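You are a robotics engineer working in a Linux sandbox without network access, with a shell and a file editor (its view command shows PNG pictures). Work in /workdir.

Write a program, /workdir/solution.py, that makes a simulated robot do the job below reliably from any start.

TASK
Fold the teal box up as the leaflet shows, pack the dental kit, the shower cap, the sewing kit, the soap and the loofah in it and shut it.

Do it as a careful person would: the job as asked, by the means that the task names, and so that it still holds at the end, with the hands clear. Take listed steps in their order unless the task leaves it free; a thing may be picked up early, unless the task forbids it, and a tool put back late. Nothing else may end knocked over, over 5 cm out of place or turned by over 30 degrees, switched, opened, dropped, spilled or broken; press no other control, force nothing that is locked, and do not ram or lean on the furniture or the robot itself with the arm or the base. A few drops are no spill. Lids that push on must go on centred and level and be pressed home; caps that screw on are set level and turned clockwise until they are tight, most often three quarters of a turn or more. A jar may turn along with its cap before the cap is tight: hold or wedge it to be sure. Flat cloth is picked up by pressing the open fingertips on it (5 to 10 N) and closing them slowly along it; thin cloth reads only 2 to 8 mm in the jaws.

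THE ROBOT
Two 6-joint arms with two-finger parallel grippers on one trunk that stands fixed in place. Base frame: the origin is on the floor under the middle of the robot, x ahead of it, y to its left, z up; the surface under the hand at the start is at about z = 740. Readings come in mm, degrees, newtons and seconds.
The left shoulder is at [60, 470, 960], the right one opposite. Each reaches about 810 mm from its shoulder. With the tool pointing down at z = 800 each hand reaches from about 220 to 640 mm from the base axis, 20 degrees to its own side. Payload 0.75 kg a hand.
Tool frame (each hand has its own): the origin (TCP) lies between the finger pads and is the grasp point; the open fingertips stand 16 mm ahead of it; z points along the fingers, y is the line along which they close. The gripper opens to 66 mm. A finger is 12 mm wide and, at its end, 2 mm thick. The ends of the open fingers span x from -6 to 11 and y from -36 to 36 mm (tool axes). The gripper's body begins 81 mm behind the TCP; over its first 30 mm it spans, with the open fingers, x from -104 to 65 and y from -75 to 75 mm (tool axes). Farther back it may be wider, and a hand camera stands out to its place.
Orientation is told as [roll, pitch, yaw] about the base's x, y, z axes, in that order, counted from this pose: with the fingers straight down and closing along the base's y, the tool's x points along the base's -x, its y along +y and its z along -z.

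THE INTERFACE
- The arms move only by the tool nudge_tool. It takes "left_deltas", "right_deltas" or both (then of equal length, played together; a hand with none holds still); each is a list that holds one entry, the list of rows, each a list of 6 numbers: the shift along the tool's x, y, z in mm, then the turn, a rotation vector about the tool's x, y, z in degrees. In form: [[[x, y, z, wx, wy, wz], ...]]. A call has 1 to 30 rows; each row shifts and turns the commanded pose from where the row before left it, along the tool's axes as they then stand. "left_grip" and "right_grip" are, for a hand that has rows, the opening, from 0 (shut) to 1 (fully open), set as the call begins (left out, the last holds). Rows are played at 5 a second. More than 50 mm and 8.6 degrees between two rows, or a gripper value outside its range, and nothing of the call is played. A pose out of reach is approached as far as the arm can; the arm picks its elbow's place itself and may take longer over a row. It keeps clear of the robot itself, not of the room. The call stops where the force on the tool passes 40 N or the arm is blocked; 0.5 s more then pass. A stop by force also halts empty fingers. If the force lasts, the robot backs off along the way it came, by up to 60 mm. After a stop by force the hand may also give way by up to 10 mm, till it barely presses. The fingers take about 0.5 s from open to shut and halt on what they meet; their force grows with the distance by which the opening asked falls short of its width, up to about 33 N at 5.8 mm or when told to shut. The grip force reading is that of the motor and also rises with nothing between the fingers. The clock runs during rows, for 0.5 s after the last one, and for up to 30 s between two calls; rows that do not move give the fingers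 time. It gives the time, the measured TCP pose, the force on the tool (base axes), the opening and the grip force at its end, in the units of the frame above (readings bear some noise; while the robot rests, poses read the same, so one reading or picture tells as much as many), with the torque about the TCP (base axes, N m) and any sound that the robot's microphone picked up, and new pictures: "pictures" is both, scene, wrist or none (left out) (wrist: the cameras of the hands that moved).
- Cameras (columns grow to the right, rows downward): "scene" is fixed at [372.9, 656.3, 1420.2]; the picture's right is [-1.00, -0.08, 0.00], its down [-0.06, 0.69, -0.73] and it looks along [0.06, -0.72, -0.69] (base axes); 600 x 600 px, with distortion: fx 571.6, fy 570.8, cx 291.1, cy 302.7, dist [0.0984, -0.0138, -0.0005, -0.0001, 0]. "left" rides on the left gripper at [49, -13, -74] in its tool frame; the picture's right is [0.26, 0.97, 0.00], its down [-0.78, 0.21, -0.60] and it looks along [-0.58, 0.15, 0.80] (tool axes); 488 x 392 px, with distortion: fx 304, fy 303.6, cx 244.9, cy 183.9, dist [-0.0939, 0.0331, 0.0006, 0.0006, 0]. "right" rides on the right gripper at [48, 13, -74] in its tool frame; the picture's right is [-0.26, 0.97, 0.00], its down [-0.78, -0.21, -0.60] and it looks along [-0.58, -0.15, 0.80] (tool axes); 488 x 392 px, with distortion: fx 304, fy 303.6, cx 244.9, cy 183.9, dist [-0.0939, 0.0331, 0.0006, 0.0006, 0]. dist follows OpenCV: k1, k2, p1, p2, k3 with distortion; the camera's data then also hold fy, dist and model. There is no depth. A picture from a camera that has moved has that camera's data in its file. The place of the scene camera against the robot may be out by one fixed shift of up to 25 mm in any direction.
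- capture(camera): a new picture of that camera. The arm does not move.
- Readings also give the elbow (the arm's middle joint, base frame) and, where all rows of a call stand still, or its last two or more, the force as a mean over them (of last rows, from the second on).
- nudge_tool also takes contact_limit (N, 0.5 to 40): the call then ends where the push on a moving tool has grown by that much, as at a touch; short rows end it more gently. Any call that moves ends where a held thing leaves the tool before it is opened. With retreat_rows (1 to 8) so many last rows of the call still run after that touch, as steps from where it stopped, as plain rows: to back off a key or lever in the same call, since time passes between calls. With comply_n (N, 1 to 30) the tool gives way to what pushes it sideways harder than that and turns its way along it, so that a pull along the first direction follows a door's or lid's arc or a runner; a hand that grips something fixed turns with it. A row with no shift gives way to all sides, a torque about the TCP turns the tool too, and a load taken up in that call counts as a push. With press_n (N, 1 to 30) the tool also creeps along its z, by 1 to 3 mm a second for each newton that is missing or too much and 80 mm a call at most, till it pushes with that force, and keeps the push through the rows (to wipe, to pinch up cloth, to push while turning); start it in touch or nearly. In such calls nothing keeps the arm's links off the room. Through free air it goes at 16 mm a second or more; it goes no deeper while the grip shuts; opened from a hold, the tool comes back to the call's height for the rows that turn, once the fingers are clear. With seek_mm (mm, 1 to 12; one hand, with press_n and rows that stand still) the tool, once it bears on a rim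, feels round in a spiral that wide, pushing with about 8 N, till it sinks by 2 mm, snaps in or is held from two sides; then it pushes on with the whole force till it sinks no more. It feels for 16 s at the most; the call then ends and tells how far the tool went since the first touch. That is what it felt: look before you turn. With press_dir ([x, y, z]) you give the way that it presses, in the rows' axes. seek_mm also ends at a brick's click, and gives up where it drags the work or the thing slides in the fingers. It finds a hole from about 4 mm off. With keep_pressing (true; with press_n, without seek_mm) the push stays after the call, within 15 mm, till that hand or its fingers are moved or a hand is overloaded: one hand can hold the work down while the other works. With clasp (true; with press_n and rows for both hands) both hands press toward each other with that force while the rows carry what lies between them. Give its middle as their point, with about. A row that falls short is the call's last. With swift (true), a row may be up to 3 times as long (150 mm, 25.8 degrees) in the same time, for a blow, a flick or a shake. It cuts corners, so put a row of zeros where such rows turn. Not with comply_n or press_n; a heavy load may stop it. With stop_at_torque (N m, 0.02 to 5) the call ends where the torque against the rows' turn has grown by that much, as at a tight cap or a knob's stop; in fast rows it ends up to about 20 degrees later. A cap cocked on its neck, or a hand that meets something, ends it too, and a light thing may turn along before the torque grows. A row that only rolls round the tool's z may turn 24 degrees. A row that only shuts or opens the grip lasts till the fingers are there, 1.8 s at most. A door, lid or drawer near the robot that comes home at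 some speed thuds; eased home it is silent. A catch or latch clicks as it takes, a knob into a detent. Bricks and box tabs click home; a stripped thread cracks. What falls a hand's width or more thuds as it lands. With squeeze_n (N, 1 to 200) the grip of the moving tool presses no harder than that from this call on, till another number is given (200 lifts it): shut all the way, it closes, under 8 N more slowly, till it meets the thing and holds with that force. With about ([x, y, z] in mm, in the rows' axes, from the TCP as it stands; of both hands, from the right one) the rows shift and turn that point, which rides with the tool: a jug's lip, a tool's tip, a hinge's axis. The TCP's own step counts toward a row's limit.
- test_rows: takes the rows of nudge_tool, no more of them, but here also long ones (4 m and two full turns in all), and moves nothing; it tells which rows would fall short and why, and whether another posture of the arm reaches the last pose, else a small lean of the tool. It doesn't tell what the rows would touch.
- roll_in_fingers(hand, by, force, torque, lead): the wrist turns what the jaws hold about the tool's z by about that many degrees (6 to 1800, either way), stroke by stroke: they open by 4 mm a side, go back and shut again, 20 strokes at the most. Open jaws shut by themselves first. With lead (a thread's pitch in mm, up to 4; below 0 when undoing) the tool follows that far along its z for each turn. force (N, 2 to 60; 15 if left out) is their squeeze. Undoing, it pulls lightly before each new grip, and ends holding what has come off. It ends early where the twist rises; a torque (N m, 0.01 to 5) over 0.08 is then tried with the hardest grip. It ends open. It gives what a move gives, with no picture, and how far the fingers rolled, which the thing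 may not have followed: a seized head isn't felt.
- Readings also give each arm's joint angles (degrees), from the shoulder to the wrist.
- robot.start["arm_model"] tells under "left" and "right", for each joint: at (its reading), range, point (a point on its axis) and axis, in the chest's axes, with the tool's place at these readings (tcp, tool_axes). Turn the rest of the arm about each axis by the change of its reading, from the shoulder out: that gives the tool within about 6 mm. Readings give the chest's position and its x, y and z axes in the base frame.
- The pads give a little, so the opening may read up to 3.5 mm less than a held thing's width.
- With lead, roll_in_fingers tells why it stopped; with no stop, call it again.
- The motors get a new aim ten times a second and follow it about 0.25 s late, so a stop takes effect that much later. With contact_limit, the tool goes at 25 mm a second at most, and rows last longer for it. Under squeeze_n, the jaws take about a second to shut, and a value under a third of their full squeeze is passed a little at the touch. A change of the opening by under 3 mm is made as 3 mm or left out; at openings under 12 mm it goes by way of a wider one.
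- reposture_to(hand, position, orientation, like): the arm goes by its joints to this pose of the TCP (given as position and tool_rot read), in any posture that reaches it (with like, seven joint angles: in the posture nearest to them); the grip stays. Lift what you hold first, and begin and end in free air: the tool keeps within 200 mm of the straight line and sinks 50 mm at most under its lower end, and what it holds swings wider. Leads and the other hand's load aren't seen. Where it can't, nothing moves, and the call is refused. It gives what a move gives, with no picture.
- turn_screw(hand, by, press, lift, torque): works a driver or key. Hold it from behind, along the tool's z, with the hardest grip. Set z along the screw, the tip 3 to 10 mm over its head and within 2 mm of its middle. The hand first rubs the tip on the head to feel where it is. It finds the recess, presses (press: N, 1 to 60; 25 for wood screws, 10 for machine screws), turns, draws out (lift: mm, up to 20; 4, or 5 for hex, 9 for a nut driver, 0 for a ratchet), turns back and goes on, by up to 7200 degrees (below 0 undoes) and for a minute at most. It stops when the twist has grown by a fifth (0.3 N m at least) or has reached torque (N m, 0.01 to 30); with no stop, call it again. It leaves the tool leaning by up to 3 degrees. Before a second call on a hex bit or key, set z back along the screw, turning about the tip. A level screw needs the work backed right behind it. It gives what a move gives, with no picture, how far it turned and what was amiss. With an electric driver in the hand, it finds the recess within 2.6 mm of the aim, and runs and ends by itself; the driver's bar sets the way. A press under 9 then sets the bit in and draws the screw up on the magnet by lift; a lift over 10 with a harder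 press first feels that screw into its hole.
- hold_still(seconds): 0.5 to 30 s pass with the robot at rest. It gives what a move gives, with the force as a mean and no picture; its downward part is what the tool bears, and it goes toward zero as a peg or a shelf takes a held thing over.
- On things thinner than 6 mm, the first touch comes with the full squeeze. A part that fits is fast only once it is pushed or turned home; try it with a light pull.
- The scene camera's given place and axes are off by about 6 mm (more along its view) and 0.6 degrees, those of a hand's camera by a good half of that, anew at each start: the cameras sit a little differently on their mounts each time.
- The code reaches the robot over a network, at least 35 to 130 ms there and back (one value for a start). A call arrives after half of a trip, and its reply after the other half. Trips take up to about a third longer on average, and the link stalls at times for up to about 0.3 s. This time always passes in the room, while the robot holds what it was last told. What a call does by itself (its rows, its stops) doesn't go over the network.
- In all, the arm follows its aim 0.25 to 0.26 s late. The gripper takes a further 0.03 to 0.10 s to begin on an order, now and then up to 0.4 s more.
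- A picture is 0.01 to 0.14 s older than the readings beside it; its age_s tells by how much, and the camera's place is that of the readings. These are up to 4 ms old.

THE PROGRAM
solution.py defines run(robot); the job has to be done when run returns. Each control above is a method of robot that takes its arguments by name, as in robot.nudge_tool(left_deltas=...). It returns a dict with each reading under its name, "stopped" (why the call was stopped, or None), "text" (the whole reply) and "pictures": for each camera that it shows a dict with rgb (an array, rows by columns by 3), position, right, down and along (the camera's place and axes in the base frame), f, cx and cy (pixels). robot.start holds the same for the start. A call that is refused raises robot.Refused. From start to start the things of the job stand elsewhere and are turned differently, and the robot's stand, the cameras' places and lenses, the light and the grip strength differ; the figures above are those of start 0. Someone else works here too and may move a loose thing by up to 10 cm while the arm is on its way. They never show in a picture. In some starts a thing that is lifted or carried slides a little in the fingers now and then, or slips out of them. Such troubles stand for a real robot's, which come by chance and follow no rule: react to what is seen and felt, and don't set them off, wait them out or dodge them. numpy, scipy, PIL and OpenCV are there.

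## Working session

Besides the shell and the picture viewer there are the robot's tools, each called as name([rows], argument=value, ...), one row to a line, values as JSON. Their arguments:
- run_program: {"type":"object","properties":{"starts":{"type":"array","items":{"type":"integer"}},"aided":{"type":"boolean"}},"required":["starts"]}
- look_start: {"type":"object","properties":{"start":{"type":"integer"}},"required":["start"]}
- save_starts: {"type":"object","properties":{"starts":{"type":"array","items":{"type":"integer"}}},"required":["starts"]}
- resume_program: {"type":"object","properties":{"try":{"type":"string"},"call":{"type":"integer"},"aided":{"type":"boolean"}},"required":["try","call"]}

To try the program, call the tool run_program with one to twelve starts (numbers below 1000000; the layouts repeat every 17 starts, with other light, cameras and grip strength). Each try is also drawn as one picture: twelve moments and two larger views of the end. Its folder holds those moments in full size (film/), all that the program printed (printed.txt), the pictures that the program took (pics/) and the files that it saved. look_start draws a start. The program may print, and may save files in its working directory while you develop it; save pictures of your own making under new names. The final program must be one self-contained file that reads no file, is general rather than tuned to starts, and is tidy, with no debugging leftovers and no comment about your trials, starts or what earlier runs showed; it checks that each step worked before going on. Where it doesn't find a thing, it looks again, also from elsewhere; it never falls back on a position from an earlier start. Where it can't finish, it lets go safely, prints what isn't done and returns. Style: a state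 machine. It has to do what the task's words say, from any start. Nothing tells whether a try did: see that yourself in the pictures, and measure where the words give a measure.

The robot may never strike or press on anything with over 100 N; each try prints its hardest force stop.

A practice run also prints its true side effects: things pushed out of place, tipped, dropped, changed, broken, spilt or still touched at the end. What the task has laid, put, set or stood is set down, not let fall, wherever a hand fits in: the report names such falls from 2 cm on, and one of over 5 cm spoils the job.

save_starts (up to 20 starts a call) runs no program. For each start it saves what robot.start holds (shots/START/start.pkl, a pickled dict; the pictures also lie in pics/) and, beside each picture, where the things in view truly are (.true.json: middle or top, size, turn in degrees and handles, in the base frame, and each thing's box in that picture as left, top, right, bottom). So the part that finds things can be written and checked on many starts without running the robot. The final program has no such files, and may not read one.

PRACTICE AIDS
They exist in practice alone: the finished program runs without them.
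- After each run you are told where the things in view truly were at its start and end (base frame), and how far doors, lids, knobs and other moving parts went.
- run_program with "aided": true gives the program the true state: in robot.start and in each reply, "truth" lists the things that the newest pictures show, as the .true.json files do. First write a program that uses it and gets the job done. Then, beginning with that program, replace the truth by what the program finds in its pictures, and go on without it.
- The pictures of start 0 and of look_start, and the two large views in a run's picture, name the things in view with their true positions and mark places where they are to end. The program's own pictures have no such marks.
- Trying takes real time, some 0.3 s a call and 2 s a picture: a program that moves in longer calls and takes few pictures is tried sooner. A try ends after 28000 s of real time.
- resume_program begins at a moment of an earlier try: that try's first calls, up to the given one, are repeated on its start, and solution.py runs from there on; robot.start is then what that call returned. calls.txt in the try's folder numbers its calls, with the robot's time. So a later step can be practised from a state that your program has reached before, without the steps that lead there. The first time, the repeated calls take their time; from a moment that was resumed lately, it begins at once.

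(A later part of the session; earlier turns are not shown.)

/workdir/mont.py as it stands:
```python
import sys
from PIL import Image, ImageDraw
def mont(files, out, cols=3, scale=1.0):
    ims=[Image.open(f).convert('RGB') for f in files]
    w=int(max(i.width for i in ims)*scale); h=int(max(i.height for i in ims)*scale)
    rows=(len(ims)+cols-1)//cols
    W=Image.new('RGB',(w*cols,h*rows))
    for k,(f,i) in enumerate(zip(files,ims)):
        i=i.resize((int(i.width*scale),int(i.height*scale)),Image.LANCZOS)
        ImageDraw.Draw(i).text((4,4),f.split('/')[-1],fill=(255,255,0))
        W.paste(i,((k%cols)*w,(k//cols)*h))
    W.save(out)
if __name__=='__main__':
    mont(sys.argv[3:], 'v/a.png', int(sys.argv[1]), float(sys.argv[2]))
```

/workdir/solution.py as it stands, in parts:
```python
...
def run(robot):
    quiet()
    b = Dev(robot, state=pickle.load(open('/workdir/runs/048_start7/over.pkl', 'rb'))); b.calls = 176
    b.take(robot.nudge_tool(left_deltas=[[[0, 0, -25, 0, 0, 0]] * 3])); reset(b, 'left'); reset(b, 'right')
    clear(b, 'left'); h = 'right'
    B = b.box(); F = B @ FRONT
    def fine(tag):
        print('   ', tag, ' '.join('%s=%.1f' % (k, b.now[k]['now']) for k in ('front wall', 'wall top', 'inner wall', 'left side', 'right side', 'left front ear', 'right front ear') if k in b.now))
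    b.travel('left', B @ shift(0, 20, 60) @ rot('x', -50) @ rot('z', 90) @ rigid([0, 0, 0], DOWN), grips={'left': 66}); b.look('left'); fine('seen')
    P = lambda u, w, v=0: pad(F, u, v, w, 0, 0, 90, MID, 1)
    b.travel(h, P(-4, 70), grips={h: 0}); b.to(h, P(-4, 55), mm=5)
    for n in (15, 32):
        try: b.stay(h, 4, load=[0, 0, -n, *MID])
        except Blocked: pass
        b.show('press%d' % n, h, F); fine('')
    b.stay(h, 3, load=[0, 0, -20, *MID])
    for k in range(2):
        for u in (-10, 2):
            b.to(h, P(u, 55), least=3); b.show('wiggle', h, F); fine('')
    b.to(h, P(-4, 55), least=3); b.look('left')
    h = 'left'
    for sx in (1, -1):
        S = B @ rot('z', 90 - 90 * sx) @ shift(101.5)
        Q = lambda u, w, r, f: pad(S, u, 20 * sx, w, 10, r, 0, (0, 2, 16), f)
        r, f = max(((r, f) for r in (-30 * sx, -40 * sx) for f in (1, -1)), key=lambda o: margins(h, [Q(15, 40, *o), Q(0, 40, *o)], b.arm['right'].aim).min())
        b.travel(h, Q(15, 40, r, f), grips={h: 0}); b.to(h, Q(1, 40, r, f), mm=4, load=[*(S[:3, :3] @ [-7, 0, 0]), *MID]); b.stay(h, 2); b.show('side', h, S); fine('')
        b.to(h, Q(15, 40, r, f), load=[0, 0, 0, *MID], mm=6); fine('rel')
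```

```bash
cd /workdir && cat core.py dev.py
```

```text
import itertools
import numpy as np
import cv2
from scipy.optimize import least_squares
from scipy.spatial.transform import Rotation

TABLE = 740.0
HANDS = ('left', 'right')
OTHER = {'left': 'right', 'right': 'left'}
SHOULDER = {'left': np.array([60., 470, 960]), 'right': np.array([60., -470, 960])}
UPPER_ARM, FOREARM, HAND, ELBOW_SET = 305.9, 300.0, 199.7, 11.3
TIP, OPEN = 16.0, 66.0
DECK_X, DECK_Z = 172.0, 836.0
DOWN = np.diag([-1., 1., -1.])


def sind(a): return np.sin(np.radians(a))
def cosd(a): return np.cos(np.radians(a))
def atand(y, x): return np.degrees(np.arctan2(y, x))
def wrap(a): return (a + 180) % 360 - 180
def norm(v): return np.linalg.norm(v, axis=-1)


def rot(axis, deg):
    """4x4 turn (or an array of them) about 'x', 'y' or 'z'."""
    i, j = {'x': (1, 2), 'y': (2, 0), 'z': (0, 1)}[axis]
    M = np.tile(np.eye(4), np.shape(deg) + (1, 1))
    M[..., i, i] = M[..., j, j] = cosd(deg)
    M[..., j, i] = sind(deg)
    M[..., i, j] = -sind(deg)
    return M


def shift(x=0., y=0., z=0.):
    x, y, z = np.broadcast_arrays(x, y, z)
    M = np.tile(np.eye(4), x.shape + (1, 1))
    M[..., 0, 3], M[..., 1, 3], M[..., 2, 3] = x, y, z
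    return M


def rigid(p, R):
    M = shift(*p)
    M[:3, :3] = R
    return M


def twist(v):
    """Pose from a shift (mm) and a rotation vector (degrees)."""
    return rigid(v[:3], Rotation.from_rotvec(v[3:6], degrees=True).as_matrix())


def untwist(M):
    return np.r_[M[:3, 3], Rotation.from_matrix(M[:3, :3]).as_rotvec(degrees=True)]


inv = np.linalg.inv


def apply(M, P):
    return np.asarray(P, float) @ np.swapaxes(M[..., :3, :3], -1, -2) + (M[..., None, :3, 3] if M.ndim > 2 else M[:3, 3])


def line(A, B, mm=25., deg=6., least=1):
    """Poses from A (left out) to B in equal steps."""
    d = untwist(inv(A) @ B)
    n = max(least, int(np.ceil(max(norm(d[:3]) / mm, norm(d[3:]) / deg) - 1e-9)))
    return [A @ twist(d * (i + 1) / n) for i in range(n)]


def ik(hand, M):
    """Joint angles for tool poses, and the distance from shoulder to wrist."""
    w = M[..., :3, 3] - HAND * M[..., :3, 2] - SHOULDER[hand]
    head, r, d = atand(w[..., 1], w[..., 0]), norm(w[..., :2]), norm(w)
    bend = np.arccos(np.clip((d * d - UPPER_ARM ** 2 - FOREARM ** 2) / (2 * UPPER_ARM * FOREARM), -1, 1))
    up = atand(r, w[..., 2]) - atand(FOREARM * np.sin(bend), UPPER_ARM + FOREARM * np.cos(bend))
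    bend = np.degrees(bend)
    R = rot('y', -up - bend) @ rot('z', -head) @ M
    return np.stack([head, up - ELBOW_SET, bend + ELBOW_SET, atand(R[..., 1, 2], R[..., 0, 2]),
                     np.degrees(np.arccos(np.clip(R[..., 2, 2], -1, 1))), atand(R[..., 2, 1], -R[..., 2, 0])], -1), d


def chain(hand, q):
    """Points on the joint axes, the axes, and the tool pose."""
    q = np.moveaxis(np.asarray(q, float), -1, 0)
    A = shift(*SHOULDER[hand]) @ rot('z', q[0])
    B = A @ rot('y', q[1] + ELBOW_SET) @ shift(z=UPPER_ARM)
    C = B @ rot('y', q[2] - ELBOW_SET) @ shift(z=FOREARM) @ rot('z', q[3])
    D = C @ rot('y', q[4])
    points = np.stack([F[..., :3, 3] for F in (A, A, B, C, C, C)], -2)
    axes = np.stack([F[..., :3, k] for F, k in ((A, 2), (A, 1), (A, 1), (C, 2), (C, 1), (D, 2))], -2)
    return points, axes, D @ rot('z', q[5]) @ shift(z=HAND)


def fk(hand, q):
    return chain(hand, q)[2]


HALF_HAND = np.array([[0, 35, 3, 11], [15, 55, -13, 0], [24, 56, -45, 5], [-25, 55, -39, 3], [27, 69, -77, 0], [-17, 69, -74, 5],
                      [-3, 73, -91, 8], [0, 28, -90, 8], [0, 42, -35, 12], [54, 21, -84, 6]], float)
HAND_BALLS = np.r_[HALF_HAND, HALF_HAND * [1, -1, 1, 1],
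                   [[-96, 0, -115, 21], [-60, 0, -125, 14], [-25, 0, -141, 11], [0, 0, -125, 20], [2, 0, -166, 34], [1, 0, -206, 30]]]


def arm_balls(hand, M):
    """Centres and radii of balls that cover hand and arm."""
    P = chain(hand, ik(hand, M)[0])[0]
    t = np.arange(1, 7)[:, None] / 6
    fore = P[..., 3:4, :] + t * (P[..., 2:3, :] - P[..., 3:4, :])
    upper = P[..., 2:3, :] + t[:4] * (P[..., :1, :] - P[..., 2:3, :])
    return np.concatenate([apply(M, HAND_BALLS[:, :3]), fore, upper], -2), np.r_[HAND_BALLS[:, 3], [33] * 5, 48, [38] * 4]


def reach_margin(hand, M):
    """Room (about mm) left to the ends of the arm's joints."""
    q, d = ik(hand, M)
    return np.minimum.reduce([596 - d, 3 * (66 - q[..., 1]), 3 * (121 - q[..., 4]), 3 * (q[..., 4] - 12),
                              3 * (150 - abs(q[..., 3])), 3 * (167 - abs(q[..., 5])), d - 170])


def deck_margin(C, r):
    dx, dz = C[..., 0] - DECK_X, C[..., 2] - DECK_Z
    return (np.hypot(np.maximum(dx, 0), np.maximum(dz, 0)) + np.minimum(np.maximum(dx, dz), 0) - r).min(-1)


def arms_margin(left, right):
    (A, a), (B, b) = left, right
    return (norm(A[..., :, None, :] - B[..., None, :, :]) - a[:, None] - b).min((-1, -2)) - 10


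class Blocked(Exception):
    """A move was stopped or fell short."""


class Arm:
    """One arm: turns wanted true tool poses and pushes into commands for soft joints with friction."""
    FRICTION = np.array([.17, .71, .48, .2, .23, .19])
    SAG = np.array([0, -.16, -.07, -.3, -.5, 0])
    STIFFNESS = np.radians([90, 255, 250, 45, 70, 20]) * 1000

    def __init__(self, name, reading):
        self.name = name
        self.offsets = np.zeros(6)
        self.read(reading)
        self.restart()
        self.command = rigid(self.reported[:3, 3] + [0, 0, 7], DOWN)

    def read(self, r):
        turn = Rotation.from_euler('xyz', r[self.name + '_tool_rot'], degrees=True).as_matrix()
        self.reported = rigid(r[self.name + '_position'], turn @ DOWN)
        self.q = ik(self.name, self.reported)[0]
        self.width = r[self.name + '_gripper_width']
        self.force = np.array(r[self.name + '_wrist_force'])

    def restart(self):
        """After a stop the robot goes on from where it is."""
        self.command = self.reported
        self.aim = self.pose()
        self.bias = np.zeros(3)
        self.way = np.zeros(6)
        self.load = np.array([0, 0, 0, 0, 0, TIP])
        self.last = self.q.copy()

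    def pose(self):
        return fk(self.name, self.q + self.offsets)

    def error(self):
        return self.pose()[:3, 3] - self.aim[:3, 3]

    def setpoint(self, M, load):
        """The command that brings the tool to M while it pushes with load (force, point in the tool frame)."""
        q = ik(self.name, shift(*self.bias) @ M)[0]
        P, A, _ = chain(self.name, q)
        weight = sum(m * np.cross(c - P, [0, 0, -9.81e-3]) * (np.arange(6) < n)[:, None] for c, m, n in
                     (((P[0] + P[2]) / 2, .8, 2), ((P[2] + P[3]) / 2, .7, 3), (P[3] + 80 * M[:3, 2] - 6 * M[:3, 0], .8, 6)))
        give = np.cross(A, apply(M, load[3:]) - P) @ load[:3] / self.STIFFNESS
        q = q - self.offsets
        step = wrap(q - self.last)
        moved = abs(step) > .06
        self.way = np.where(moved, np.sign(step), self.way)
        self.last = np.where(moved, q, self.last)
        return fk(self.name, q + give + self.SAG * (weight * A).sum(1) + self.FRICTION * self.way)

    def commands(self, path, load=None):
        begin = self.load
        self.load = begin if load is None else np.array(load, float)
        out = [self.command]
        for i, M in enumerate(path):
            out += line(out[-1], self.setpoint(M, begin + (self.load - begin) * (i + 1) / len(path)), 49, 8.5)
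        self.aim = path[-1]
        return out[1:]
import sys, pickle, time
from core import *
np.set_printoptions(precision=1, suppress=True, linewidth=220)
OFFS = {0: {'left': [-.67, .24, -.15, 1.76, -.87, -1.34], 'right': [-1.06, -.11, .23, .91, 1.5, -1.01]},
        7: {'left': [.76, .1, -.13, .6, 2.52, 3.44], 'right': [-.82, -.19, .28, 1.03, .94, -.54]}}
PARK = {'left': shift(330, 470, 950) @ rigid([0, 0, 0], DOWN), 'right': shift(330, -470, 950) @ rigid([0, 0, 0], DOWN)}
def quiet(): sys.stdout = open('out.txt', 'w', buffering=1)
def margins(h, M, other=None):
    M = np.array(M); B = arm_balls(h, M)
    out = [reach_margin(h, M).min(), deck_margin(*B).min(), (B[0][..., 20:, 2] - B[1][20:] - TABLE).min()]
    if other is not None: out.append(arms_margin(B, arm_balls(OTHER[h], other)).min())
    return np.round(out).astype(int)
class Dev:
    def __init__(s, robot, start=7, state=None):
        s.robot = robot; s.truth = {}; s.pics = {}
        s.arm = {h: Arm(h, robot.start) for h in HANDS} if state is None else state[0]
        if state is None:
            for h in HANDS: s.arm[h].offsets = np.array(OFFS[start][h]); s.arm[h].aim = s.arm[h].pose()
        else: s.truth = state[1]
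        s.calls = 0 if state is None else state[2]
        s.take(robot.start); s.calls -= 1
    def save(s, name):
        pickle.dump((s.arm, s.truth, s.calls), open(name + '.pkl', 'wb')); print('saved', name, 'call', s.calls)
    def take(s, r):
        s.calls += 1
        if 'left_position' in r:
            s.r = r
            for a in s.arm.values(): a.read(r)
        odd = [l for l in r['text'].split('\n') if not l.startswith(('left_', 'right_', 'time', 'chest', 'pictures', 'truth', 'stops so far')) and 'joints allow' not in l and l != 'taken']
        if odd: print('   >>', ' | '.join(odd)[:200])
        s.pics.update(r.get('pictures') or {})
        s.now = {t['name'].replace('teal box ', ''): t for t in r.get('truth') or []}
        s.truth.update(s.now)
        return r
    def look(s, cam): return s.take(s.robot.capture(camera=cam))
    def box(s):
        b = s.truth['teal box']; return shift(*b['centre'][:2], TABLE) @ rot('z', b['yaw'])
    def move(s, paths, loads={}, grips={}, **kw):
        for h, p in paths.items():
            m = margins(h, p, s.arm[OTHER[h]].aim if len(paths) == 1 else paths[OTHER[h]][-1])
            if m.min() < -3: print('   margins', h, m)
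            if m[0] < -10: raise Blocked('reach')
        cmds = {h: s.arm[h].commands(p, loads.get(h)) for h, p in paths.items()}
        n = max(map(len, cmds.values()))
        for i in range(0, n, 30):
            args = dict(kw)
            if i + 30 < n: args.pop('pictures', None)
            for h, c in cmds.items():
                c = [s.arm[h].command] + (c + c[-1:] * (n - len(c)))[i:i + 30]
                args[h + '_deltas'] = [[untwist(inv(A) @ B).tolist() for A, B in zip(c, c[1:])]]; s.arm[h].command = c[-1]
                if h in grips: args[h + '_grip'] = grips[h] / OPEN
            r = s.take(s.robot.nudge_tool(**args))
            if r['stopped'] or 'out of reach' in r['text']:
                for h in paths: s.arm[h].restart()
                raise Blocked(r['stopped'])
        return r
    def to(s, h, *goals, mm=25., deg=6., least=1, load=None, grip=None, **kw):
        path = [s.arm[h].aim]
        for G in goals: path += line(path[-1], G, mm, deg, least)
        return s.move({h: path[1:]}, {h: load}, {} if grip is None else {h: grip}, **kw)
    def stay(s, h, rows, **kw): return s.to(h, s.arm[h].aim, least=rows, **kw)
    def travel(s, h, M, rise=90, **kw):
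        a = s.arm[h]; A = a.aim; top = max(A[2, 3], M[2, 3], TABLE + TIP + rise)
        A1 = shift(z=top - A[2, 3]) @ A; B1 = shift(z=top - M[2, 3]) @ M
        q0, q1 = ik(h, A1)[0], ik(h, B1)[0]
        mid = [fk(h, q0 + (q1 - q0) * t) for t in np.linspace(0, 1, 13)[1:]]
        mid = [shift(z=max(0, top - m[2, 3])) @ m for m in mid]
        path = [A]
        for G in [A1] + mid + [M]: path += line(path[-1], G, 40, 8)
        s.move({h: path[1:]}, **kw); print('   arrive', h[0], a.error(), a.bias); s.learn(h)
    def learn(s, h):
        a = s.arm[h]; a.bias -= a.error()
    def show(s, tag, h, F=np.eye(4)):
        r = s.r; a = s.arm[h]; b = s.now.get('teal box')
        tips = apply(inv(F) @ a.pose(), [[0, -a.width / 2, 16], [0, a.width / 2, 16]])
        print(tag, h[0], *tips, 'e', a.error() @ F[:3, :3], 'F', np.round(a.force @ F[:3, :3]).astype(int), 'g', a.width, r[h + '_gripper_force'],
              b and '%d,%d,%d/%d/%d' % (*b['centre'], b['yaw'], b['tilt']), ' '.join('%s=%.0f' % (''.join(w[0] for w in k.split()), t['now']) for k, t in s.now.items() if abs(t.get('now', 0)) > .5))
def pad(F, u, v, w, lean=0, roll=0, yaw=0, point=(0, 33, 16), flip=1):
    """Tool pose with the pad point (along v, along u, toward the tip) at u, v, w of frame F."""
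    base = rigid([0, 0, 0], np.array([[0, 1, 0], [1, 0, 0], [0, 0, -1.]]))
    return F @ shift(u, v, w) @ rot('z', yaw) @ rot('x', roll) @ rot('y', lean) @ base @ shift(*-np.array(point, float)) @ rot('z', 0 if flip > 0 else 180)
def push(F, f, point=(0, 33, 16), flip=1): return [*(F[:3, :3] @ f), point[0] * flip, point[1] * flip, point[2]]
```

```bash
cd /workdir && cat sk.py sk2.py sk3.py
```

```text
from dev import *
MID = (0, 0, 16)
def hold_pose(B, x, y, yaw, roll, z=3, flip=1):
    return pad(B, x, y, z, roll=roll, yaw=yaw, point=(-6 * np.sign(roll), 0, 16), flip=flip)
def hold(b, g, H, V=24, rise=90):
    b.travel(g, shift(z=15) @ H, rise=rise, grips={g: 66})
    b.move({g: line(b.arm[g].aim, H, 5)}); b.stay(g, 3, load=[0, 0, -V, *MID]); b.show('hold', g, b.box())
def unhold(b, g, up=80):
    b.stay(g, 2, load=[0, 0, 0, *MID]); H = b.arm[g].aim
    b.to(g, shift(z=8) @ H, shift(z=up) @ H, mm=20)
def work(b, h, goals, f, point=MID, mm=25., deg=6., least=1, counter=.8, **kw):
    """Move h through goals pushing with f (base axes); the holder pushes back."""
    g = OTHER[h]; G = b.arm[g]; path = [b.arm[h].aim]
    for M in goals: path += line(path[-1], M, mm, deg, least)
    paths = {h: path[1:]}; loads = {h: [*f, *point]}
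    if G.load[2] < 0: paths[g] = [G.aim] * len(paths[h]); loads[g] = [-counter * f[0], -counter * f[1], G.load[2], *MID]
    return b.move(paths, loads, **kw)
def get_under(b, h, F, L, s, flip, lean=7, N=10, roll=16):
    """s: the side (along v) that the hand ends up leaning to"""
    A = b.arm[h]; c = (-6 * s, 33, 16); R = F[:3, :3]; fl = np.array([flip, flip, 1]); u = L - .25 * N
    def P(u, w, roll, yaw, c, v=0): return pad(F, u, v, w, lean, roll * s, yaw * s, c, flip)
    def height(): return apply(inv(F) @ A.pose(), c * fl)[2]
    b.travel(h, P(L + 6, 12, 3, -10, c), grips={h: 66})
    b.to(h, P(L + 5, 0, 3, -10, c), mm=4); b.stay(h, 2, load=push(F, [0, 0, -7], c, flip))
    z0 = height(); b.show('table', h, F)
    work(b, h, [P(u, z0, 3, -10, c)], R @ [-N, 0, -7], c * fl, mm=2); b.show('edge', h, F)
    bias = A.bias.copy()
    for r in (roll / 2, roll):
        w = z0 + 12 * sind(r)
        work(b, h, [P(u, w, -r, -10, c)], R @ [-N, 0, -3], c * fl, deg=4); b.show('roll', h, F)
        A.bias[2] -= max(0, height() - w - .5)
    c2 = (6 * s, 33, 16 - 12 * sind(roll))
    work(b, h, [P(u, w, -roll, 0, c), P(u, w + 1, -roll, 10, c2, 12.5 * s)], R @ [-N, 0, 0], c2 * fl, deg=4); b.show('walk', h, F)
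    A.bias = bias
    return z0, c2
def side(b, h, F, s, flip, L=51.5, roll=16):
    z0, c = get_under(b, h, F, L, s, flip); R = F[:3, :3]; fl = np.array([flip, flip, 1])
    work(b, h, [pad(F, (L - 2) * cosd(t) + 1.5 * sind(t), 12.5 * s, z0 + L * sind(t), min(15, t), -roll * s, 10 * s, c, flip) for t in (12, 18, 25, 35, 45, 55)], R @ [-8, 0, 0], c * fl, mm=4, deg=4); b.show('th55', h, F)
    c = (0, 33, 16); r = 38
    def arc(t): return pad(F, r * cosd(t) + 1.5 * sind(t), 6 * s, 1.5 + r * sind(t) - 1.5 * cosd(t), 8, -roll * s, 0, c, flip)
    work(b, h, [arc(78)], R @ [-5, 0, -1], c * fl, mm=6, deg=4); b.show('th75', h, F)
    work(b, h, map(arc, (90, 105, 122)), R @ [-8, 0, -4], c * fl, mm=6); b.show('th120', h, F)
    b.stay(h, 20); b.show('held', h, F)
    work(b, h, [arc(100), arc(80), pad(F, 32, 6 * s, 40, 8, -roll * s, 0, c, flip)], [0, 0, 0], mm=10)
    b.to(h, pad(F, 40, 6 * s, 90, 8, -roll * s, 0, c, flip)); b.show('free', h, F)
def ear_path(B, sx, sy, flip, roll, chi=20, lean=8):
    F = B @ rot('z', 90 - 90 * sx)
    return [pad(F, x, y * sy * sx, 14, lean, roll, chi * sx * sy, flip=flip) for x, y in ((135, 122), (105, 122), (85, 120), (71, 109), (67, 94), (68, 74))]
def ear(b, h, B, sx, sy, flip, roll):
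    path = ear_path(B, sx, sy, flip, roll); RB = B[:3, :3]; c = (0, 33 * flip, 16)
    b.travel(h, path[0], grips={h: 66})
    work(b, h, path[1:3], RB @ [-2 * sx, -1 * sy, 0], c, mm=10); b.show('ear1', h, B)
    work(b, h, path[3:5], RB @ [0, -3 * sy, 0], c, mm=8); b.show('ear2', h, B)
    work(b, h, path[5:], RB @ [0, -2 * sy, 0], c, mm=8); b.show('ear3', h, B)
    b.stay(h, 10); b.show('held', h, B)
    work(b, h, [shift(*RB @ [-4 * sx, 0, 0]) @ path[-2], path[-3], path[-4]], [0, 0, 0], mm=15)
    b.to(h, shift(z=75) @ b.arm[h].aim); b.show('free', h, B)
def choose(h, make, options, H=None, cost=lambda *o: 0):
    best = max(((min(25, margins(h, make(*o), H).min()) - cost(*o), o) for o in options), key=lambda t: t[0])
    print('   choose', best[1], margins(h, make(*best[1]), H)); return best[1]
def do_ear(b, h, sx, sy):
    B = b.box()
    o = choose(h, lambda f, r: ear_path(B, sx, sy, f, r), itertools.product((1, -1), (0, -10, 10, -20, 20)), b.arm[OTHER[h]].aim, lambda f, r: abs(r) / 8)
    ear(b, h, B, sx, sy, *o)
def front_up(b, h, F, s, flip, L=107.7, roll=16):
    z0, c = get_under(b, h, F, L, s, flip, N=7); R = F[:3, :3]; fl = np.array([flip, flip, 1])
    for ts in ((8, 14, 20), (28, 36)):
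        work(b, h, [pad(F, (L - 2 - t / 6) * cosd(t), 12.5 * s, z0 + L * sind(t), min(20, 1.5 * t), -roll * s, 10 * s, c, flip) for t in ts], R @ [-4, 0, 0], c * fl, mm=6, deg=4); b.show('th', h, F)
    c = (0, 33, 16)
    def at(u, w): return pad(F, u, 6 * s, w, 15, -roll * s, 0, c, flip)
    work(b, h, [at(50, 55)], R @ [-3, 0, 0], c * fl, mm=8); b.show('mid', h, F)
    work(b, h, [at(20, 44), at(0, 42)], R @ [-8, 0, 0], c * fl, mm=8); b.show('up', h, F)
    b.stay(h, 15); b.show('held', h, F)
    work(b, h, [at(25, 44), at(55, 50)], [0, 0, 0], mm=15); b.show('back', h, F)
    b.to(h, at(85, 90), at(90, 135)); b.show('free', h, F)
def toward(h, p, tilt, yaw):
    d = SHOULDER[h] - p; az = atand(d[1], d[0])
    return (rot('z', az) @ rot('y', tilt) @ rot('z', yaw - az))[:3, :3] @ DOWN
def roll_over(b, h, F, roll, flip):
    R = F[:3, :3]; c = (0, -34, 16); fl = np.array([flip, flip, 1])
    def at(u, w, lean=0): return pad(F, u, 0, w, lean, roll, 0, c, flip)
    b.travel(h, at(75, 75), rise=115, grips={h: 66})
    for pts, f in (([(40, 72), (10, 80)], [-2, 0, 0]), ([(-12, 82), (-28, 74)], [-4, 0, -2]), ([(-38, 58)], [-2, 0, -5]), ([(-39, 44)], [0, 0, -6]), ([(-33, 30)], [3, 0, -5])):
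        work(b, h, [at(*p) for p in pts], R @ f, c * fl, mm=8); b.show('over', h, F)
    b.save('over'); b.look('scene'); b.look(OTHER[h])
    for g, w in ((45, 24), (28, 20), (14, 18), (0, 18)):
        work(b, h, [pad(F, -3.4, 0, w, 0, roll, 0, MID, flip)], [0, 0, 0], least=4, grips={h: g}); b.show('pinch', h, F)
    b.look(OTHER[h]); b.save('pinched')
    b.stay(h, 4, load=[0, 0, -12, *MID]); b.show('down', h, F)
    b.stay(h, 4, load=[0, 0, 0, *MID], grip=50); b.show('open', h, F)
    b.to(h, shift(z=80) @ b.arm[h].aim); b.show('free', h, F)
from dev import *
MID = (0, 0, 16)
R_ = HAND_BALLS[:, 3]
def grid(xs, ys): return [(x, y) for x in xs for y in ys]
BASE = grid((-60, -30, 0, 30, 60), (-60, -30, 0, 30, 60))
def one(h, M): return np.minimum(reach_margin(h, M) + 10, deck_margin(apply(M, HAND_BALLS[:, :3]), R_))
def choose(B, variants, pts, walls=None, hands=HANDS):
    """variants: (params, keys, cost, push line or None)"""
    K = np.array([v[1] for v in variants])
    H = [(p, az, t, y) for p in pts for az, t in [(0, 0)] + [(a, t) for a in range(0, 360, 45) for t in (20, 35)] for y in ((0, 90, 180, 270) if t < 30 else (0, 180))]
    HM = np.array([shift(*p, 3 + 5 * sind(t)) @ rot('z', az) @ rot('y', t) @ rot('z', y) @ rigid([0, 0, 16], DOWN) for p, az, t, y in H])
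    hb = apply(HM, HAND_BALLS[:, :3])
    pair = np.array([np.min([arms_margin((apply(k, HAND_BALLS[:, :3]), R_), (hb, R_)) for k in v], 0) for v in K])
    if walls is not None:
        gap = np.min([np.maximum((abs(hb[..., :2] - c) - s).max(-1), hb[..., 2] - 56) - R_ for c, s in walls], 0)
        gap[:, [0, 1, 8, 10, 11, 18]] += 25
        pair = np.minimum(pair, gap.min(1) + 10)
    cost = np.array([v[2] for v in variants])[:, None] + np.array([h[2] / 7 for h in H])
    P = np.array([h[0] for h in H])
    for i, v in enumerate(variants):
        if v[3] is not None: d = P - v[3][0][:2]; cost[i] += abs(d[:, 0] * v[3][1][1] - d[:, 1] * v[3][1][0]) / 8
    best = []
    for h in hands:
        m = np.minimum(np.minimum(one(h, B @ K).min(-1)[:, None], one(OTHER[h], B @ HM)), pair); sc = np.minimum(m, 25) - cost
        for k in np.argsort(-sc.ravel())[:40]:
            i, j = divmod(k, len(H)); a = arms_margin(arm_balls(h, B @ K[i]), arm_balls(OTHER[h], B @ HM[j])).min()
            best.append((min(a, m[i, j], 25) - cost[i, j], min(a, m[i, j]), h, i, j))
    sc, m, h, i, j = max(best); print('choose', h, variants[i][0], H[j], 'margin %.0f' % m)
    return h, variants[i][0], B @ HM[j]
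def clear(b, h):
    a = b.arm[h]; s = 1 if h == 'left' else -1
    b.travel(h, shift(330, s * 300, 930) @ rot('z', -s * 30) @ rigid([0, 0, 0], DOWN))
def hold(b, g, H, V=24):
    b.travel(g, shift(z=12) @ H, grips={g: 0})
    b.move({g: line(b.arm[g].aim, H, 5)}); b.stay(g, 3, load=[0, 0, -V, *MID]); b.show('hold', g, b.box())
def unhold(b, g, up=90):
    b.stay(g, 2, load=[0, 0, 0, *MID]); H = b.arm[g].aim
    b.to(g, shift(z=8) @ H, shift(z=up) @ H, mm=25)
def work(b, h, goals, f, point=MID, mm=25., deg=6., least=1, counter=.8, **kw):
    g = OTHER[h]; G = b.arm[g]; path = [b.arm[h].aim]
    for M in goals: path += line(path[-1], M, mm, deg, least)
    paths = {h: path[1:]}; loads = {h: [*f, *point]}
    if G.load[2] < 0: paths[g] = [G.aim] * len(paths[h]); loads[g] = [-counter * f[0], -counter * f[1], G.load[2], *MID]
    return b.move(paths, loads, **kw)
from sk import get_under, front_up, roll_over
def edge_keys(F, L, v, s, f): return [pad(F, L + 6, v, 0, 7, 3 * s, -10 * s, (-6 * s, 33, 16), f), pad(F, L - 2, v + 12 * s, 3, 7, -16 * s, 10 * s, (6 * s, 33, 16), f)]
def arc(F, r, t, s, f): return pad(F, r * cosd(t) + 1.5 * sind(t), 6 * s, 1.5 + r * sind(t) - 1.5 * cosd(t), np.interp(t, (105, 165), (8, 25)), -np.interp(t, (105, 165), (16, 10)) * s, 0, (0, 33, 16), f)
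def side_variants(F, L, vs):
    return [((v, s, f), edge_keys(F, L, v, s, f) + [arc(F @ shift(y=v), L - 13, t, s, f) for t in (90, 135, 176)], abs(v) / 30, (apply(F, [L, v, 0]), F[:3, 0])) for v in vs for s in (1, -1) for f in (1, -1)]
def side(b, h, F, s, flip, L=51.5, roll=16, top=135):
    z0, c = get_under(b, h, F, L, s, flip); R = F[:3, :3]; fl = np.array([flip, flip, 1])
    work(b, h, [pad(F, (L - 2) * cosd(t) + 1.5 * sind(t), 12.5 * s, z0 + L * sind(t), min(15, t), -roll * s, 10 * s, c, flip) for t in (12, 18, 25, 35, 45, 55)], R @ [-8, 0, 0], c * fl, mm=4, deg=4); b.show('th55', h, F)
    c = (0, 33, 16); r = L - 13
    for ts, f in (((78,), (-5, 0, -1)), ((95, 115), (-7, 0, -3)), ((125, 135), (-4, 0, -5)), ((150, 162, 170), (-1, 0, -7)))[:3 if top < 140 else 4]:
        work(b, h, [arc(F, r, t, s, flip) for t in ts], R @ f, c * fl, mm=6, deg=4); b.show('arc%d' % ts[-1], h, F)
    b.stay(h, 10); b.show('held', h, F); b.stay(h, 10); b.show('held', h, F)
    work(b, h, [arc(F, r, t, s, flip) for t in (150, 125, 100, 80) if t < top], [0, 0, 0], mm=10)
    b.to(h, shift(z=55) @ b.arm[h].aim); b.show('free', h, F)
def do_side(b, F, L, vs, pts, walls=None, hands=HANDS, top=135):
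    h, (v, s, f), H = choose(b.box(), side_variants(F, L, vs), pts, walls, hands)
    clear(b, h); hold(b, OTHER[h], H); side(b, h, b.box() @ F @ shift(y=v), s, f, L, top=top); unhold(b, OTHER[h]); clear(b, h)
def ear_pose(sx, sy, t, f, w=28, d=0):
    return shift(101.5 * sx, 83 * sy) @ rot('y', d * sx) @ rot('z', t * sx * sy) @ pad(np.eye(4), 0, 38 * sy, w, point=MID, flip=f)
WALLS = [((101.5, 0), (2, 143)), ((-101.5, 0), (2, 143))]
def do_ear(b, sx, sy, top=135):
    d = 90 - b.truth['right side' if sx > 0 else 'left side']['now']; d = max(d - 4, 0)
    def ear_pose(sx, sy, t, f, w=28): return globals()['ear_pose'](sx, sy, t, f, w, d)
    var = [((f,), [ear_pose(sx, sy, t, f) for t in np.linspace(-15, top, 7)], 0, (np.array([101.5 * sx, 83 * sy]), (0, 0))) for f in (1, -1)]
    h, (f,), H = choose(b.box(), var, grid((-50, 0, 50), (-170, -110, -50, 0, 50, 110, 170)), WALLS)
    clear(b, h); hold(b, OTHER[h], H, 15); B = b.box()
    b.travel(h, B @ ear_pose(sx, sy, -15, f, 65), grips={h: 60}); b.to(h, B @ ear_pose(sx, sy, -15, f), mm=12); b.show('at', h, B)
    b.stay(h, 3, grip=0); b.show('pinch', h, B)
    for ts in ((-15, 45), (45, 100), (100, top)):
        b.move({h: [B @ ear_pose(sx, sy, t, f) for t in np.linspace(*ts, 8)[1:]]}); b.show('twist%d' % ts[1], h, B)
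    b.stay(h, 10); b.show('held', h, B)
    b.move({h: [B @ ear_pose(sx, sy, t, f) for t in np.linspace(top, 76, 8)[1:]]}); b.show('back', h, B)
    b.stay(h, 2, grip=30); b.to(h, B @ ear_pose(sx, sy, 76, f, 90)); b.show('free', h, B)
    unhold(b, OTHER[h]); clear(b, h)
def flat(x, y, a): return shift(x, y, TABLE) @ rot('z', a)
def carry(b, h, G, goal):
    B = b.box()
    b.travel(h, B @ shift(z=40) @ G, grips={h: 40}); b.to(h, B @ G, mm=12); b.stay(h, 3, grip=0); b.show('pinch', h, B)
    b.to(h, goal @ G, mm=15, deg=3); b.show('carried', h, goal)
    b.stay(h, 2, grip=30); b.to(h, goal @ shift(z=60) @ G); b.show('free', h, goal)
FRONT = rot('z', -90) @ shift(86.5)
def do_front(b):
    var = [((v, s, f), edge_keys(FRONT, 107.7, v, s, f) + [pad(FRONT, 0, v + 6 * s, 42, 15, -16 * s, 0, (0, 33, 16), f)], abs(v) / 30, (apply(FRONT, [107.7, v, 0]), FRONT[:3, 0])) for v in (-10, 10) for s in (1, -1) for f in (1, -1)]
    h, (v, s, f), H = choose(b.box(), var, grid((-30, 0, 30), (30, 60, 120, 170)), WALLS)
    clear(b, h); hold(b, OTHER[h], H); front_up(b, h, b.box() @ FRONT @ shift(y=v), s, f); b.save('front')
    return h, s, f
def edge_at(fw, beta, r=56.6): return 51.1 * cosd(fw) + r * cosd(fw + beta), 1.5 + 51.1 * sind(fw) + r * sind(fw + beta)
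def front_pre(b, h, F, s, flip, roll=16):
    z0, c = get_under(b, h, F, 107.7, s, flip, N=7); R = F[:3, :3]; fl = np.array([flip, flip, 1])
    def at(fw, beta, lean, deep):
        u, w = edge_at(fw, beta); return pad(F, u, 12.5 * s, w - deep, lean, -roll * s, 10 * s, c, flip)
    for keys, f in (([(4, 6, 10, 1), (9, 12, 15, 1), (14, 20, 12, 2)], (-5, 0, 0)), ([(14, 30, 3, 3), (13, 42, -5, 4)], (-8, 0, -2)), ([(12, 58, -8, 6), (12, 75, -8, 8)], (-6, 0, -2)), ([(12, 90, -8, 9), (12, 105, -8, 9)], (-5, 0, -2))):
        work(b, h, [at(*k) for k in keys], R @ f, c * fl, mm=5, deg=4); b.show('pre', h, F)
    b.stay(h, 5)
    work(b, h, [at(12, 80, 0, 9), at(10, 50, 5, 9)], [0, 0, 0], mm=10); b.show('rel', h, F)
    b.to(h, pad(F, 95, 0, 100, 0, 0, 0, (0, 33, 16), flip)); b.show('free', h, F)
def roll2(b, h, F, flip):
    R = F[:3, :3]; c = (0, -34, 16); fl = np.array([flip, flip, 1])
    def at(u, w, lean=0): return pad(F, u, 0, w, lean, 0, 0, c, flip)
    b.travel(h, at(110, 45), rise=110, grips={h: 66})
    for pts, f in (([(70, 52), (45, 64)], [-2, 0, 0]), ([(15, 76), (-10, 80)], [-3, 0, -1]), ([(-30, 74)], [-3, 0, -2]), ([(-42, 62)], [-2, 0, -4]), ([(-45, 50)], [0, 0, -6]), ([(-42, 38)], [1, 0, -6]), ([(-35, 27)], [3, 0, -5])):
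        work(b, h, [at(*p) for p in pts], R @ f, c * fl, mm=8); b.show('over', h, F)
    b.save('over'); b.look('scene')
def face_at(fw, beta, r): 
    u, w = edge_at(fw, beta, r); return u + 1.5 * sind(fw + beta), w - 1.5 * cosd(fw + beta)
def front_pre(b, h, F, s, flip, roll=16):
    z0, c = get_under(b, h, F, 107.7, s, flip, N=7); R = F[:3, :3]; fl = np.array([flip, flip, 1])
    def at(fw, beta, lean, deep):
        u, w = edge_at(fw, beta); return pad(F, u, 12.5 * s, w - deep, lean, -roll * s, 10 * s, c, flip)
    def on(fw, beta, r=46): u, w = face_at(fw, beta, r); return pad(F, u, 6 * s, w, 0, -roll * s, 0, (0, 33, 16), flip)
    for keys, f in (([(4, 6, 10, 1), (9, 12, 15, 1), (14, 20, 12, 2)], (-5, 0, 0)), ([(16, 32, 5, 3), (18, 48, 0, 4)], (-6, 0, -1.5)), ([(20, 64, 0, 6), (22, 80, 0, 8)], (-4.5, 0, -1.5))):
        work(b, h, [at(*k) for k in keys], R @ f, c * fl, mm=5, deg=4); b.show('pre', h, F)
    for keys, f in (([(35, 78), (50, 75)], (-4, 0, -1)), ([(65, 72), (80, 70)], (-3, 0, -3))):
        work(b, h, [on(*k) for k in keys], R @ f, c * fl, mm=6, deg=4); b.show('rol', h, F)
    work(b, h, [on(60, 55), on(35, 40), on(25, 40)], [0, 0, 0], mm=12); b.show('rel', h, F)
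    b.to(h, pad(F, 95, 0, 110, 0, 0, 0, (0, 33, 16), flip)); b.show('free', h, F)
def roll2(b, h, F, flip):
    R = F[:3, :3]; c = (0, -34, 16); fl = np.array([flip, flip, 1])
    def on(fw, beta, r=46): u, w = face_at(fw, beta, r); return pad(F, u, 0, w, 0, 0, 0, c, flip)
    b.travel(h, on(25, 60), rise=110, grips={h: 66})
    for keys, f in (([(45, 60), (62, 70)], [-1.5, 0, -1]), ([(74, 80)], [-1, 0, -2]), ([(76, 92)], [0, 0, -3]), ([(77, 104)], [0, 0, -4]), ([(79, 120, 45)], [1, 0, -5]), ([(83, 135, 44)], [2, 0, -4]), ([(86, 150, 43)], [3, 0, -3])):
        work(b, h, [on(*p) for p in keys], R @ f, c * fl, mm=6); b.show('over', h, F)
    b.save('over'); b.look('scene')
    for g, w in ((40, 20), (28, 20), (18, 18), (11, 16), (0, 14)):
        try: work(b, h, [pad(F, -3.4, 0, w, 0, 0, 0, MID, flip)], [0, 0, 0], least=4, grips={h: g})
        except Blocked: pass
        b.show('pinch', h, F)
    b.look(h)
    b.stay(h, 4, load=[0, 0, -12, *MID]); b.show('down', h, F)
    b.stay(h, 4, load=[0, 0, 0, *MID], grip=50); b.show('open', h, F)
    b.to(h, shift(z=80) @ b.arm[h].aim); b.show('free', h, F); b.look('scene')
def front_pre(b, h, F, s, flip, roll=16):
    z0, c = get_under(b, h, F, 107.7, s, flip, N=7); R = F[:3, :3]; fl = np.array([flip, flip, 1])
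    def at(u, w, lean): return pad(F, u, 12.5 * s, w, lean, -roll * s, 10 * s, c, flip)
    for keys, f in (([(105, 12, 10), (102, 24, 15), (96, 36, 15)], (-5, 0, 0)), ([(84, 40, 8), (74, 40, 3)], (-7, 0, -2)), ([(61, 40, 0)], (-6, 0, -1))):
        work(b, h, [at(*k) for k in keys], R @ f, c * fl, mm=5, deg=4); b.show('pre', h, F)
    for keys, f in (((42, 52, 65), (-4, 0, 0)), ((80, 95, 110), (-2, 0, -3))):
        work(b, h, [at(73 * cosd(k), 73 * sind(k), 0) for k in keys], R @ f, c * fl, mm=6, deg=4); b.show('rol', h, F)
    work(b, h, [at(78 * cosd(k), 78 * sind(k), 0) for k in (90, 70, 55)] + [at(80, 70, 0)], [0, 0, 0], mm=14); b.show('rel', h, F)
    b.to(h, pad(F, 95, 0, 110, 0, 0, 0, (0, 33, 16), flip)); b.show('free', h, F)
    if b.truth['front wall']['now'] < 20: raise Blocked('flat')
def front_pre(b, h, F, s, flip, roll=16):
    z0, c = get_under(b, h, F, 107.7, s, flip, N=7); R = F[:3, :3]; fl = np.array([flip, flip, 1])
    def at(u, w, lean): return pad(F, u, 12.5 * s, w, lean, -roll * s, 10 * s, c, flip)
    for keys, f in (([(105, 12, 10), (102, 24, 15), (96, 36, 15)], (-5, 0, 0)), ([(84, 40, 8), (74, 38, 5)], (-7, 0, -2))):
        work(b, h, [at(*k) for k in keys], R @ f, c * fl, mm=5, deg=4); b.show('pre', h, F)
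    c = (0, 33, 16)
    def at(u, w, lean): return pad(F, u, 6 * s, w, lean, -8 * s, 0, c, flip)
    for keys, f in (([(55, 38, 0), (34, 36, 0)], (-6, 0, -2)), ([(64, 30, 10), (64, 12, 20)], (0, 0, 0)), ([(58, 4, 22)], (-5, 0, -1))):
        work(b, h, [at(*k) for k in keys], R @ f, c * fl, mm=5, deg=4); b.show('pre', h, F)
    for keys, f in (([(54, 8, 22), (52, 15, 22)], (-7, 0, 3)), ([(46, 25, 20), (36, 33, 15)], (-6, 0, 2)), ([(20, 38, 8), (6, 40, 5)], (-6, 0, 0))):
        work(b, h, [at(*k) for k in keys], R @ f, c * fl, mm=5, deg=4); b.show('rol', h, F)
    work(b, h, [at(30, 40, 0), at(55, 45, 0)], [0, 0, 0], mm=14); b.show('rel', h, F)
    b.to(h, pad(F, 60, 0, 120, 0, 0, 0, (0, 33, 16), flip)); b.show('free', h, F)
    if b.truth['front wall']['now'] < 20: raise Blocked('flat')
from sk2 import *
def reset(b, h):
    a = b.arm[h]; r = b.r
    b.take(b.robot.reposture_to(hand=h, position=(np.array(r[h + '_position']) + [0, 0, 10]).tolist(), orientation=r[h + '_tool_rot'])); a.restart()
def solo(variants, hands=HANDS):
    best = max(((min(25, margins(h, K)[:2].min()) - c, h, i) for h in hands for i, (p, K, c) in enumerate(variants)))
    print('solo', best, variants[best[2]][0], margins(best[1], variants[best[2]][1])); return best[1], variants[best[2]][0]
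def grip_front(x, roll, f): return pad(FRONT, -3.4, x, 30, 0, roll, 0, MID, f)
def tipped(phi, lift=3): return shift(y=86.6, z=1.5 + lift) @ rot('x', -phi) @ shift(y=-86.6, z=-1.5)
GRIPS = [(x, r, f) for x in (-60, 0, 60) for r in (-45, -30, -15, 0, 15, 30, 45) for f in (1, -1)]
def back(G, d): return G @ shift(z=-d)
def press_home(b, h):
    B = b.box(); F = B @ FRONT
    for v in (0,):
        P = lambda w: pad(F, -4, v, w, 0, 0, 90, MID, 1)
        b.travel(h, P(70), grips={h: 0}); b.to(h, P(55), mm=5)
        for n in (8, 16, 24):
            b.stay(h, 3, load=[0, 0, -n, *MID]); b.show('press%d' % n, h, F)
        b.stay(h, 2, load=[0, 0, 0, *MID]); b.to(h, P(100)); b.show('free', h, F)
def carry2(b, goal):
    B = b.box()
    h, p = solo([(p, [B @ grip_front(*p), goal @ grip_front(*p)], abs(p[1]) / 8 + abs(p[0]) / 20) for p in GRIPS]); G = grip_front(*p)
    clear(b, OTHER[h]); b.travel(h, B @ back(G, 50), grips={h: 40}); b.to(h, B @ G, mm=12); b.stay(h, 3, grip=0); b.show('pinch', h, B)
    b.to(h, goal @ G, mm=20, deg=4); b.show('carried', h, goal)
    b.stay(h, 2, grip=35); b.to(h, goal @ back(G, 60)); b.show('free', h, goal)
def tip(b, end=50):
    B = b.box()
    h, p = solo([(p, [B @ tipped(a) @ grip_front(*p) for a in (0, 25, 50, 75, 95)], abs(p[1]) / 8 + abs(p[0]) / 20) for p in GRIPS]); G = grip_front(*p)
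    clear(b, OTHER[h]); b.travel(h, B @ back(G, 50), grips={h: 40}); b.to(h, B @ G, mm=12); b.stay(h, 3, grip=0); b.show('pinch', h, B)
    for a, z in ((0, 40), (40, 75), (75, 88), (88, 96)):
        b.move({h: [B @ tipped(t) @ G for t in np.linspace(a, z, 2 + (z - a) // 5)[1:]]}); b.show('tip%d' % z, h, B @ tipped(z))
    b.look('scene'); b.stay(h, 5)
    b.move({h: [B @ tipped(t) @ G for t in np.linspace(96, end, 10)[1:]]}); b.show('back', h, B @ tipped(end))
    b.stay(h, 2, grip=45); b.to(h, B @ tipped(end) @ back(G, 60)); b.show('free', h, B @ tipped(end)); b.look('scene')
    return B, h, G
```

```bash
cd /workdir && sed -i 's/for n in (15, 32):/for n in (15,):/; s/b.stay(h, 3, load=\[0, 0, -20, \*MID\])/b.stay(h, 3, load=[0, 0, -15, *MID])/' solution.py && cat last.sh && ls runs | tail -8 && ls v | head -50
```

```text
#!/bin/bash
# usage: last.sh [cols scale pattern] : print out.txt of the last run and tile its pictures
cd /workdir; R=$(ls -d runs/* | tail -1); cat $R/out.txt | cut -c1-260
P=$(ls $R/pics/*.png | grep -v /000_ | grep -E "${3:-.}"); [ -n "$P" ] && python3 mont.py ${1:-3} ${2:-1} $P
043_start7
044_start7
045_start7
046_start7
047_start7
048_start7
049_start7
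050_start7
a.png
all0.png
all1.png
all2.png
```

resume_program(try="runs/048_start7", call=176, aided=true)

```text
start 7: the program crashed; ended at 438 s after 20 calls; force stops 0; side effects: welcome roll is still touched; picture: runs/051_start7/film.png
truly, at the start (base frame, mm): teal box middle [379.0, 50.0, 741.0], turned 11.0 degrees; dental kit middle [334.0, -379.0, 758.0], turned 101.0 degrees; teal box inside top [379.0, 52.0, 743.0], turned 11.0 degrees; shower cap middle [424.0, -411.0, 758.0], turned 101.0 degrees; sewing kit middle [406.0, -317.0, 756.0], turned 101.0 degrees; soap middle [510.0, -395.0, 757.0], turned 101.0 degrees; loofah middle [492.0, -300.0, 759.0], turned 101.0 degrees; teal box left front ear middle [277.0, -85.0, 741.0], turned to -0.0 degrees (shut 90.0, open 0.0); teal box left side middle [255.0, 25.0, 741.0], turned to 0.0 degrees (shut 90.0, open 0.0); teal box front wall middle [402.0, -60.0, 741.0], turned to -0.0 degrees (shut 90.0, open 0.0); teal box wall top middle [407.0, -88.0, 741.0], turned to -0.0 degrees (shut 90.0, open 0.0); teal box inner wall middle [413.0, -116.0, 741.0], turned to -0.0 degrees (shut 90.0, open 0.0); teal box left back ear middle [233.0, 135.0, 741.0], turned to 0.0 degrees (shut 90.0, open 0.0); teal box back wall middle [357.0, 160.0, 741.0], turned to -0.0 degrees (shut 90.0, open 0.0); teal box right front ear middle [526.0, -35.0, 741.0], turned to -0.0 degrees (shut 90.0, open 0.0); teal box right side middle [504.0, 75.0, 741.0], turned to 0.0 degrees (shut 90.0, open 0.0)
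truly, at the end (base frame, mm): teal box middle [390.0, 49.0, 742.0], turned 9.0 degrees; dental kit middle [334.0, -379.0, 758.0], turned 101.0 degrees; teal box inside top [389.0, 51.0, 743.0], turned 9.0 degrees; sewing kit middle [406.0, -317.0, 756.0], turned 101.0 degrees; soap middle [510.0, -395.0, 757.0], turned 101.0 degrees; teal box wall top middle [403.0, -33.0, 794.0], turned to 70.5 degrees (shut 90.0, open 0.0); teal box right side middle [489.0, 66.0, 767.0], turned to 91.7 degrees (shut 90.0, open 0.0); teal box inner wall middle [403.0, -29.0, 770.0], turned to 106.8 degrees (shut 90.0, open 0.0); teal box front wall middle [404.0, -36.0, 767.0], turned to 89.7 degrees (shut 90.0, open 0.0); teal box right front ear middle [474.0, -21.0, 766.0], turned to 89.6 degrees (shut 90.0, open 0.0); teal box left front ear middle [331.0, -45.0, 768.0], turned to 89.6 degrees (shut 90.0, open 0.0); teal box right back ear middle [447.0, 150.0, 766.0], turned to 75.9 degrees (shut 90.0, open 0.0); teal box left side middle [289.0, 32.0, 767.0], turned to 88.4 degrees (shut 90.0, open 0.0); teal box back wall middle [371.0, 160.0, 742.0], turned to -0.0 degrees (shut 90.0, open 0.0); teal box left back ear middle [301.0, 126.0, 768.0], turned to 76.0 degrees (shut 90.0, open 0.0); welcome box leaflet middle [721.0, 97.0, 873.0], turned -88.0 degrees
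truly, parts that move: teal box left front ear turns from 90 (shut) to 0 (open) degrees: -0 at the start, -0 to 89.6 on the way, 89.6 at the end; teal box left side turns from 90 (shut) to 0 (open) degrees: 0 at the start, 0 to 88.4 on the way, 88.4 at the end; teal box front wall turns from 90 (shut) to 0 (open) degrees: -0 at the start, -0 to 90.5 on the way, 89.7 at the end; teal box wall top turns from 90 (shut) to 0 (open) degrees: -0 at the start, -0 to 70.5 on the way, 70.5 at the end; teal box inner wall turns from 90 (shut) to 0 (open) degrees: -0 at the start, -0 to 108.7 on the way, 106.8 at the end; teal box left back ear turns from 90 (shut) to 0 (open) degrees: 0 at the start, 0 to 76.1 on the way, 76 at the end; teal box back wall turns from 90 (shut) to 0 (open) degrees: -0 at the start, -1.7 to -0 on the way, -0 at the end; teal box right front ear turns from 90 (shut) to 0 (open) degrees: -0 at the start, -0 to 90 on the way, 89.6 at the end
Traceback (most recent call last):
  File "solution.py", line 28, in run
    b.travel(h, Q(15, 40, r, f), grips={h: 0}); b.to(h, Q(1, 40, r, f), mm=4, load=[*(S[:3, :3] @ [-7, 0, 0]), *MID]); b.stay(h, 2); b.show('side', h, S); fine('')
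    ~~~~~~~~^^^^^^^^^^^^^^^^^^^^^^^^^^^^^^^^^^
  File "/workdir/dev.py", line 70, in travel
    s.move({h: path[1:]}, **kw); print('   arrive', h[0], a.error(), a.bias); s.learn(h)
    ~~~~~~^^^^^^^^^^^^^^^^^^^^^
  File "/workdir/dev.py", line 42, in move
    if m[0] < -10: raise Blocked('reach')
                   ^^^^^^^^^^^^^^^^^^^^^^
core.Blocked: reach
```

```bash
cd /workdir && ./last.sh 2 1.5 | grep -v arrive
```

```text
    seen front wall=89.8 wall top=69.7 inner wall=108.4 left side=88.3 right side=89.3 right front ear=89.6
press15 r [-4.   1.6 56.9] [-4.   1.6 56.9] e [0.2 1.4 1.9] F [-1  1 23] g 0.0 15.8 396,48,741/6/0 wt=70 iw=108 fw=90 rfe=90 rs=89 ls=88 rbe=76
     front wall=89.8 wall top=70.1 inner wall=108.0 left side=88.3 right side=89.3 right front ear=89.6
wiggle r [-5.   1.9 57.1] [-5.   1.9 57.1] e [5.  1.8 2.1] F [ 11 -10  24] g 0.0 15.4 396,48,741/6/0 wt=69 iw=109 fw=90 rfe=90 rs=89 ls=88 rbe=76
     front wall=90.5 wall top=69.3 inner wall=108.7 left side=88.3 right side=89.3 right front ear=90.0
wiggle r [-1.5  1.5 57.1] [-1.5  1.5 57.1] e [-3.2  1.2  2.1] F [-9  9 13] g 0.0 16.1 396,48,745/6/3 wt=70 iw=108 fw=90 rfe=90 rs=89 ls=88 rbe=76 bw=-2 l=-1
     front wall=89.7 wall top=70.1 inner wall=107.8 left side=88.3 right side=89.3 right front ear=89.6
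wiggle r [-5.   1.7 57.3] [-5.   1.7 57.3] e [5.  1.6 2.3] F [ 14 -12  23] g 0.0 15.5 396,48,741/6/0 wt=69 iw=108 fw=90 rfe=90 rs=89 ls=88 rbe=76
     front wall=90.5 wall top=69.3 inner wall=108.5 left side=88.3 right side=89.3 right front ear=90.0
wiggle r [-1.5  1.3 57.3] [-1.5  1.3 57.3] e [-3.2  1.   2.3] F [-10   8  13] g 0.0 15.6 396,48,745/6/2 wt=70 iw=108 fw=90 rfe=90 rs=89 ls=88 rbe=76 bw=-2 l=-1
     front wall=89.7 wall top=70.2 inner wall=107.6 left side=88.3 right side=89.2 right front ear=89.6
side l [-1.2 26.7 35.9] [-1.2 26.7 35.9] e [-0.3  6.5 -4.4] F [ 6  1 -3] g 0.0 16.3 390,49,741/9/0 wt=70 rs=92 iw=107 fw=90 rbe=76 rfe=90 ls=88
     front wall=89.7 wall top=70.4 inner wall=106.9 left side=88.4 right side=91.7 right front ear=89.6
    rel front wall=89.7 wall top=70.5 inner wall=106.8 left side=88.4 right side=91.7 right front ear=89.6
   margins left [-16  10  56 -12]
```

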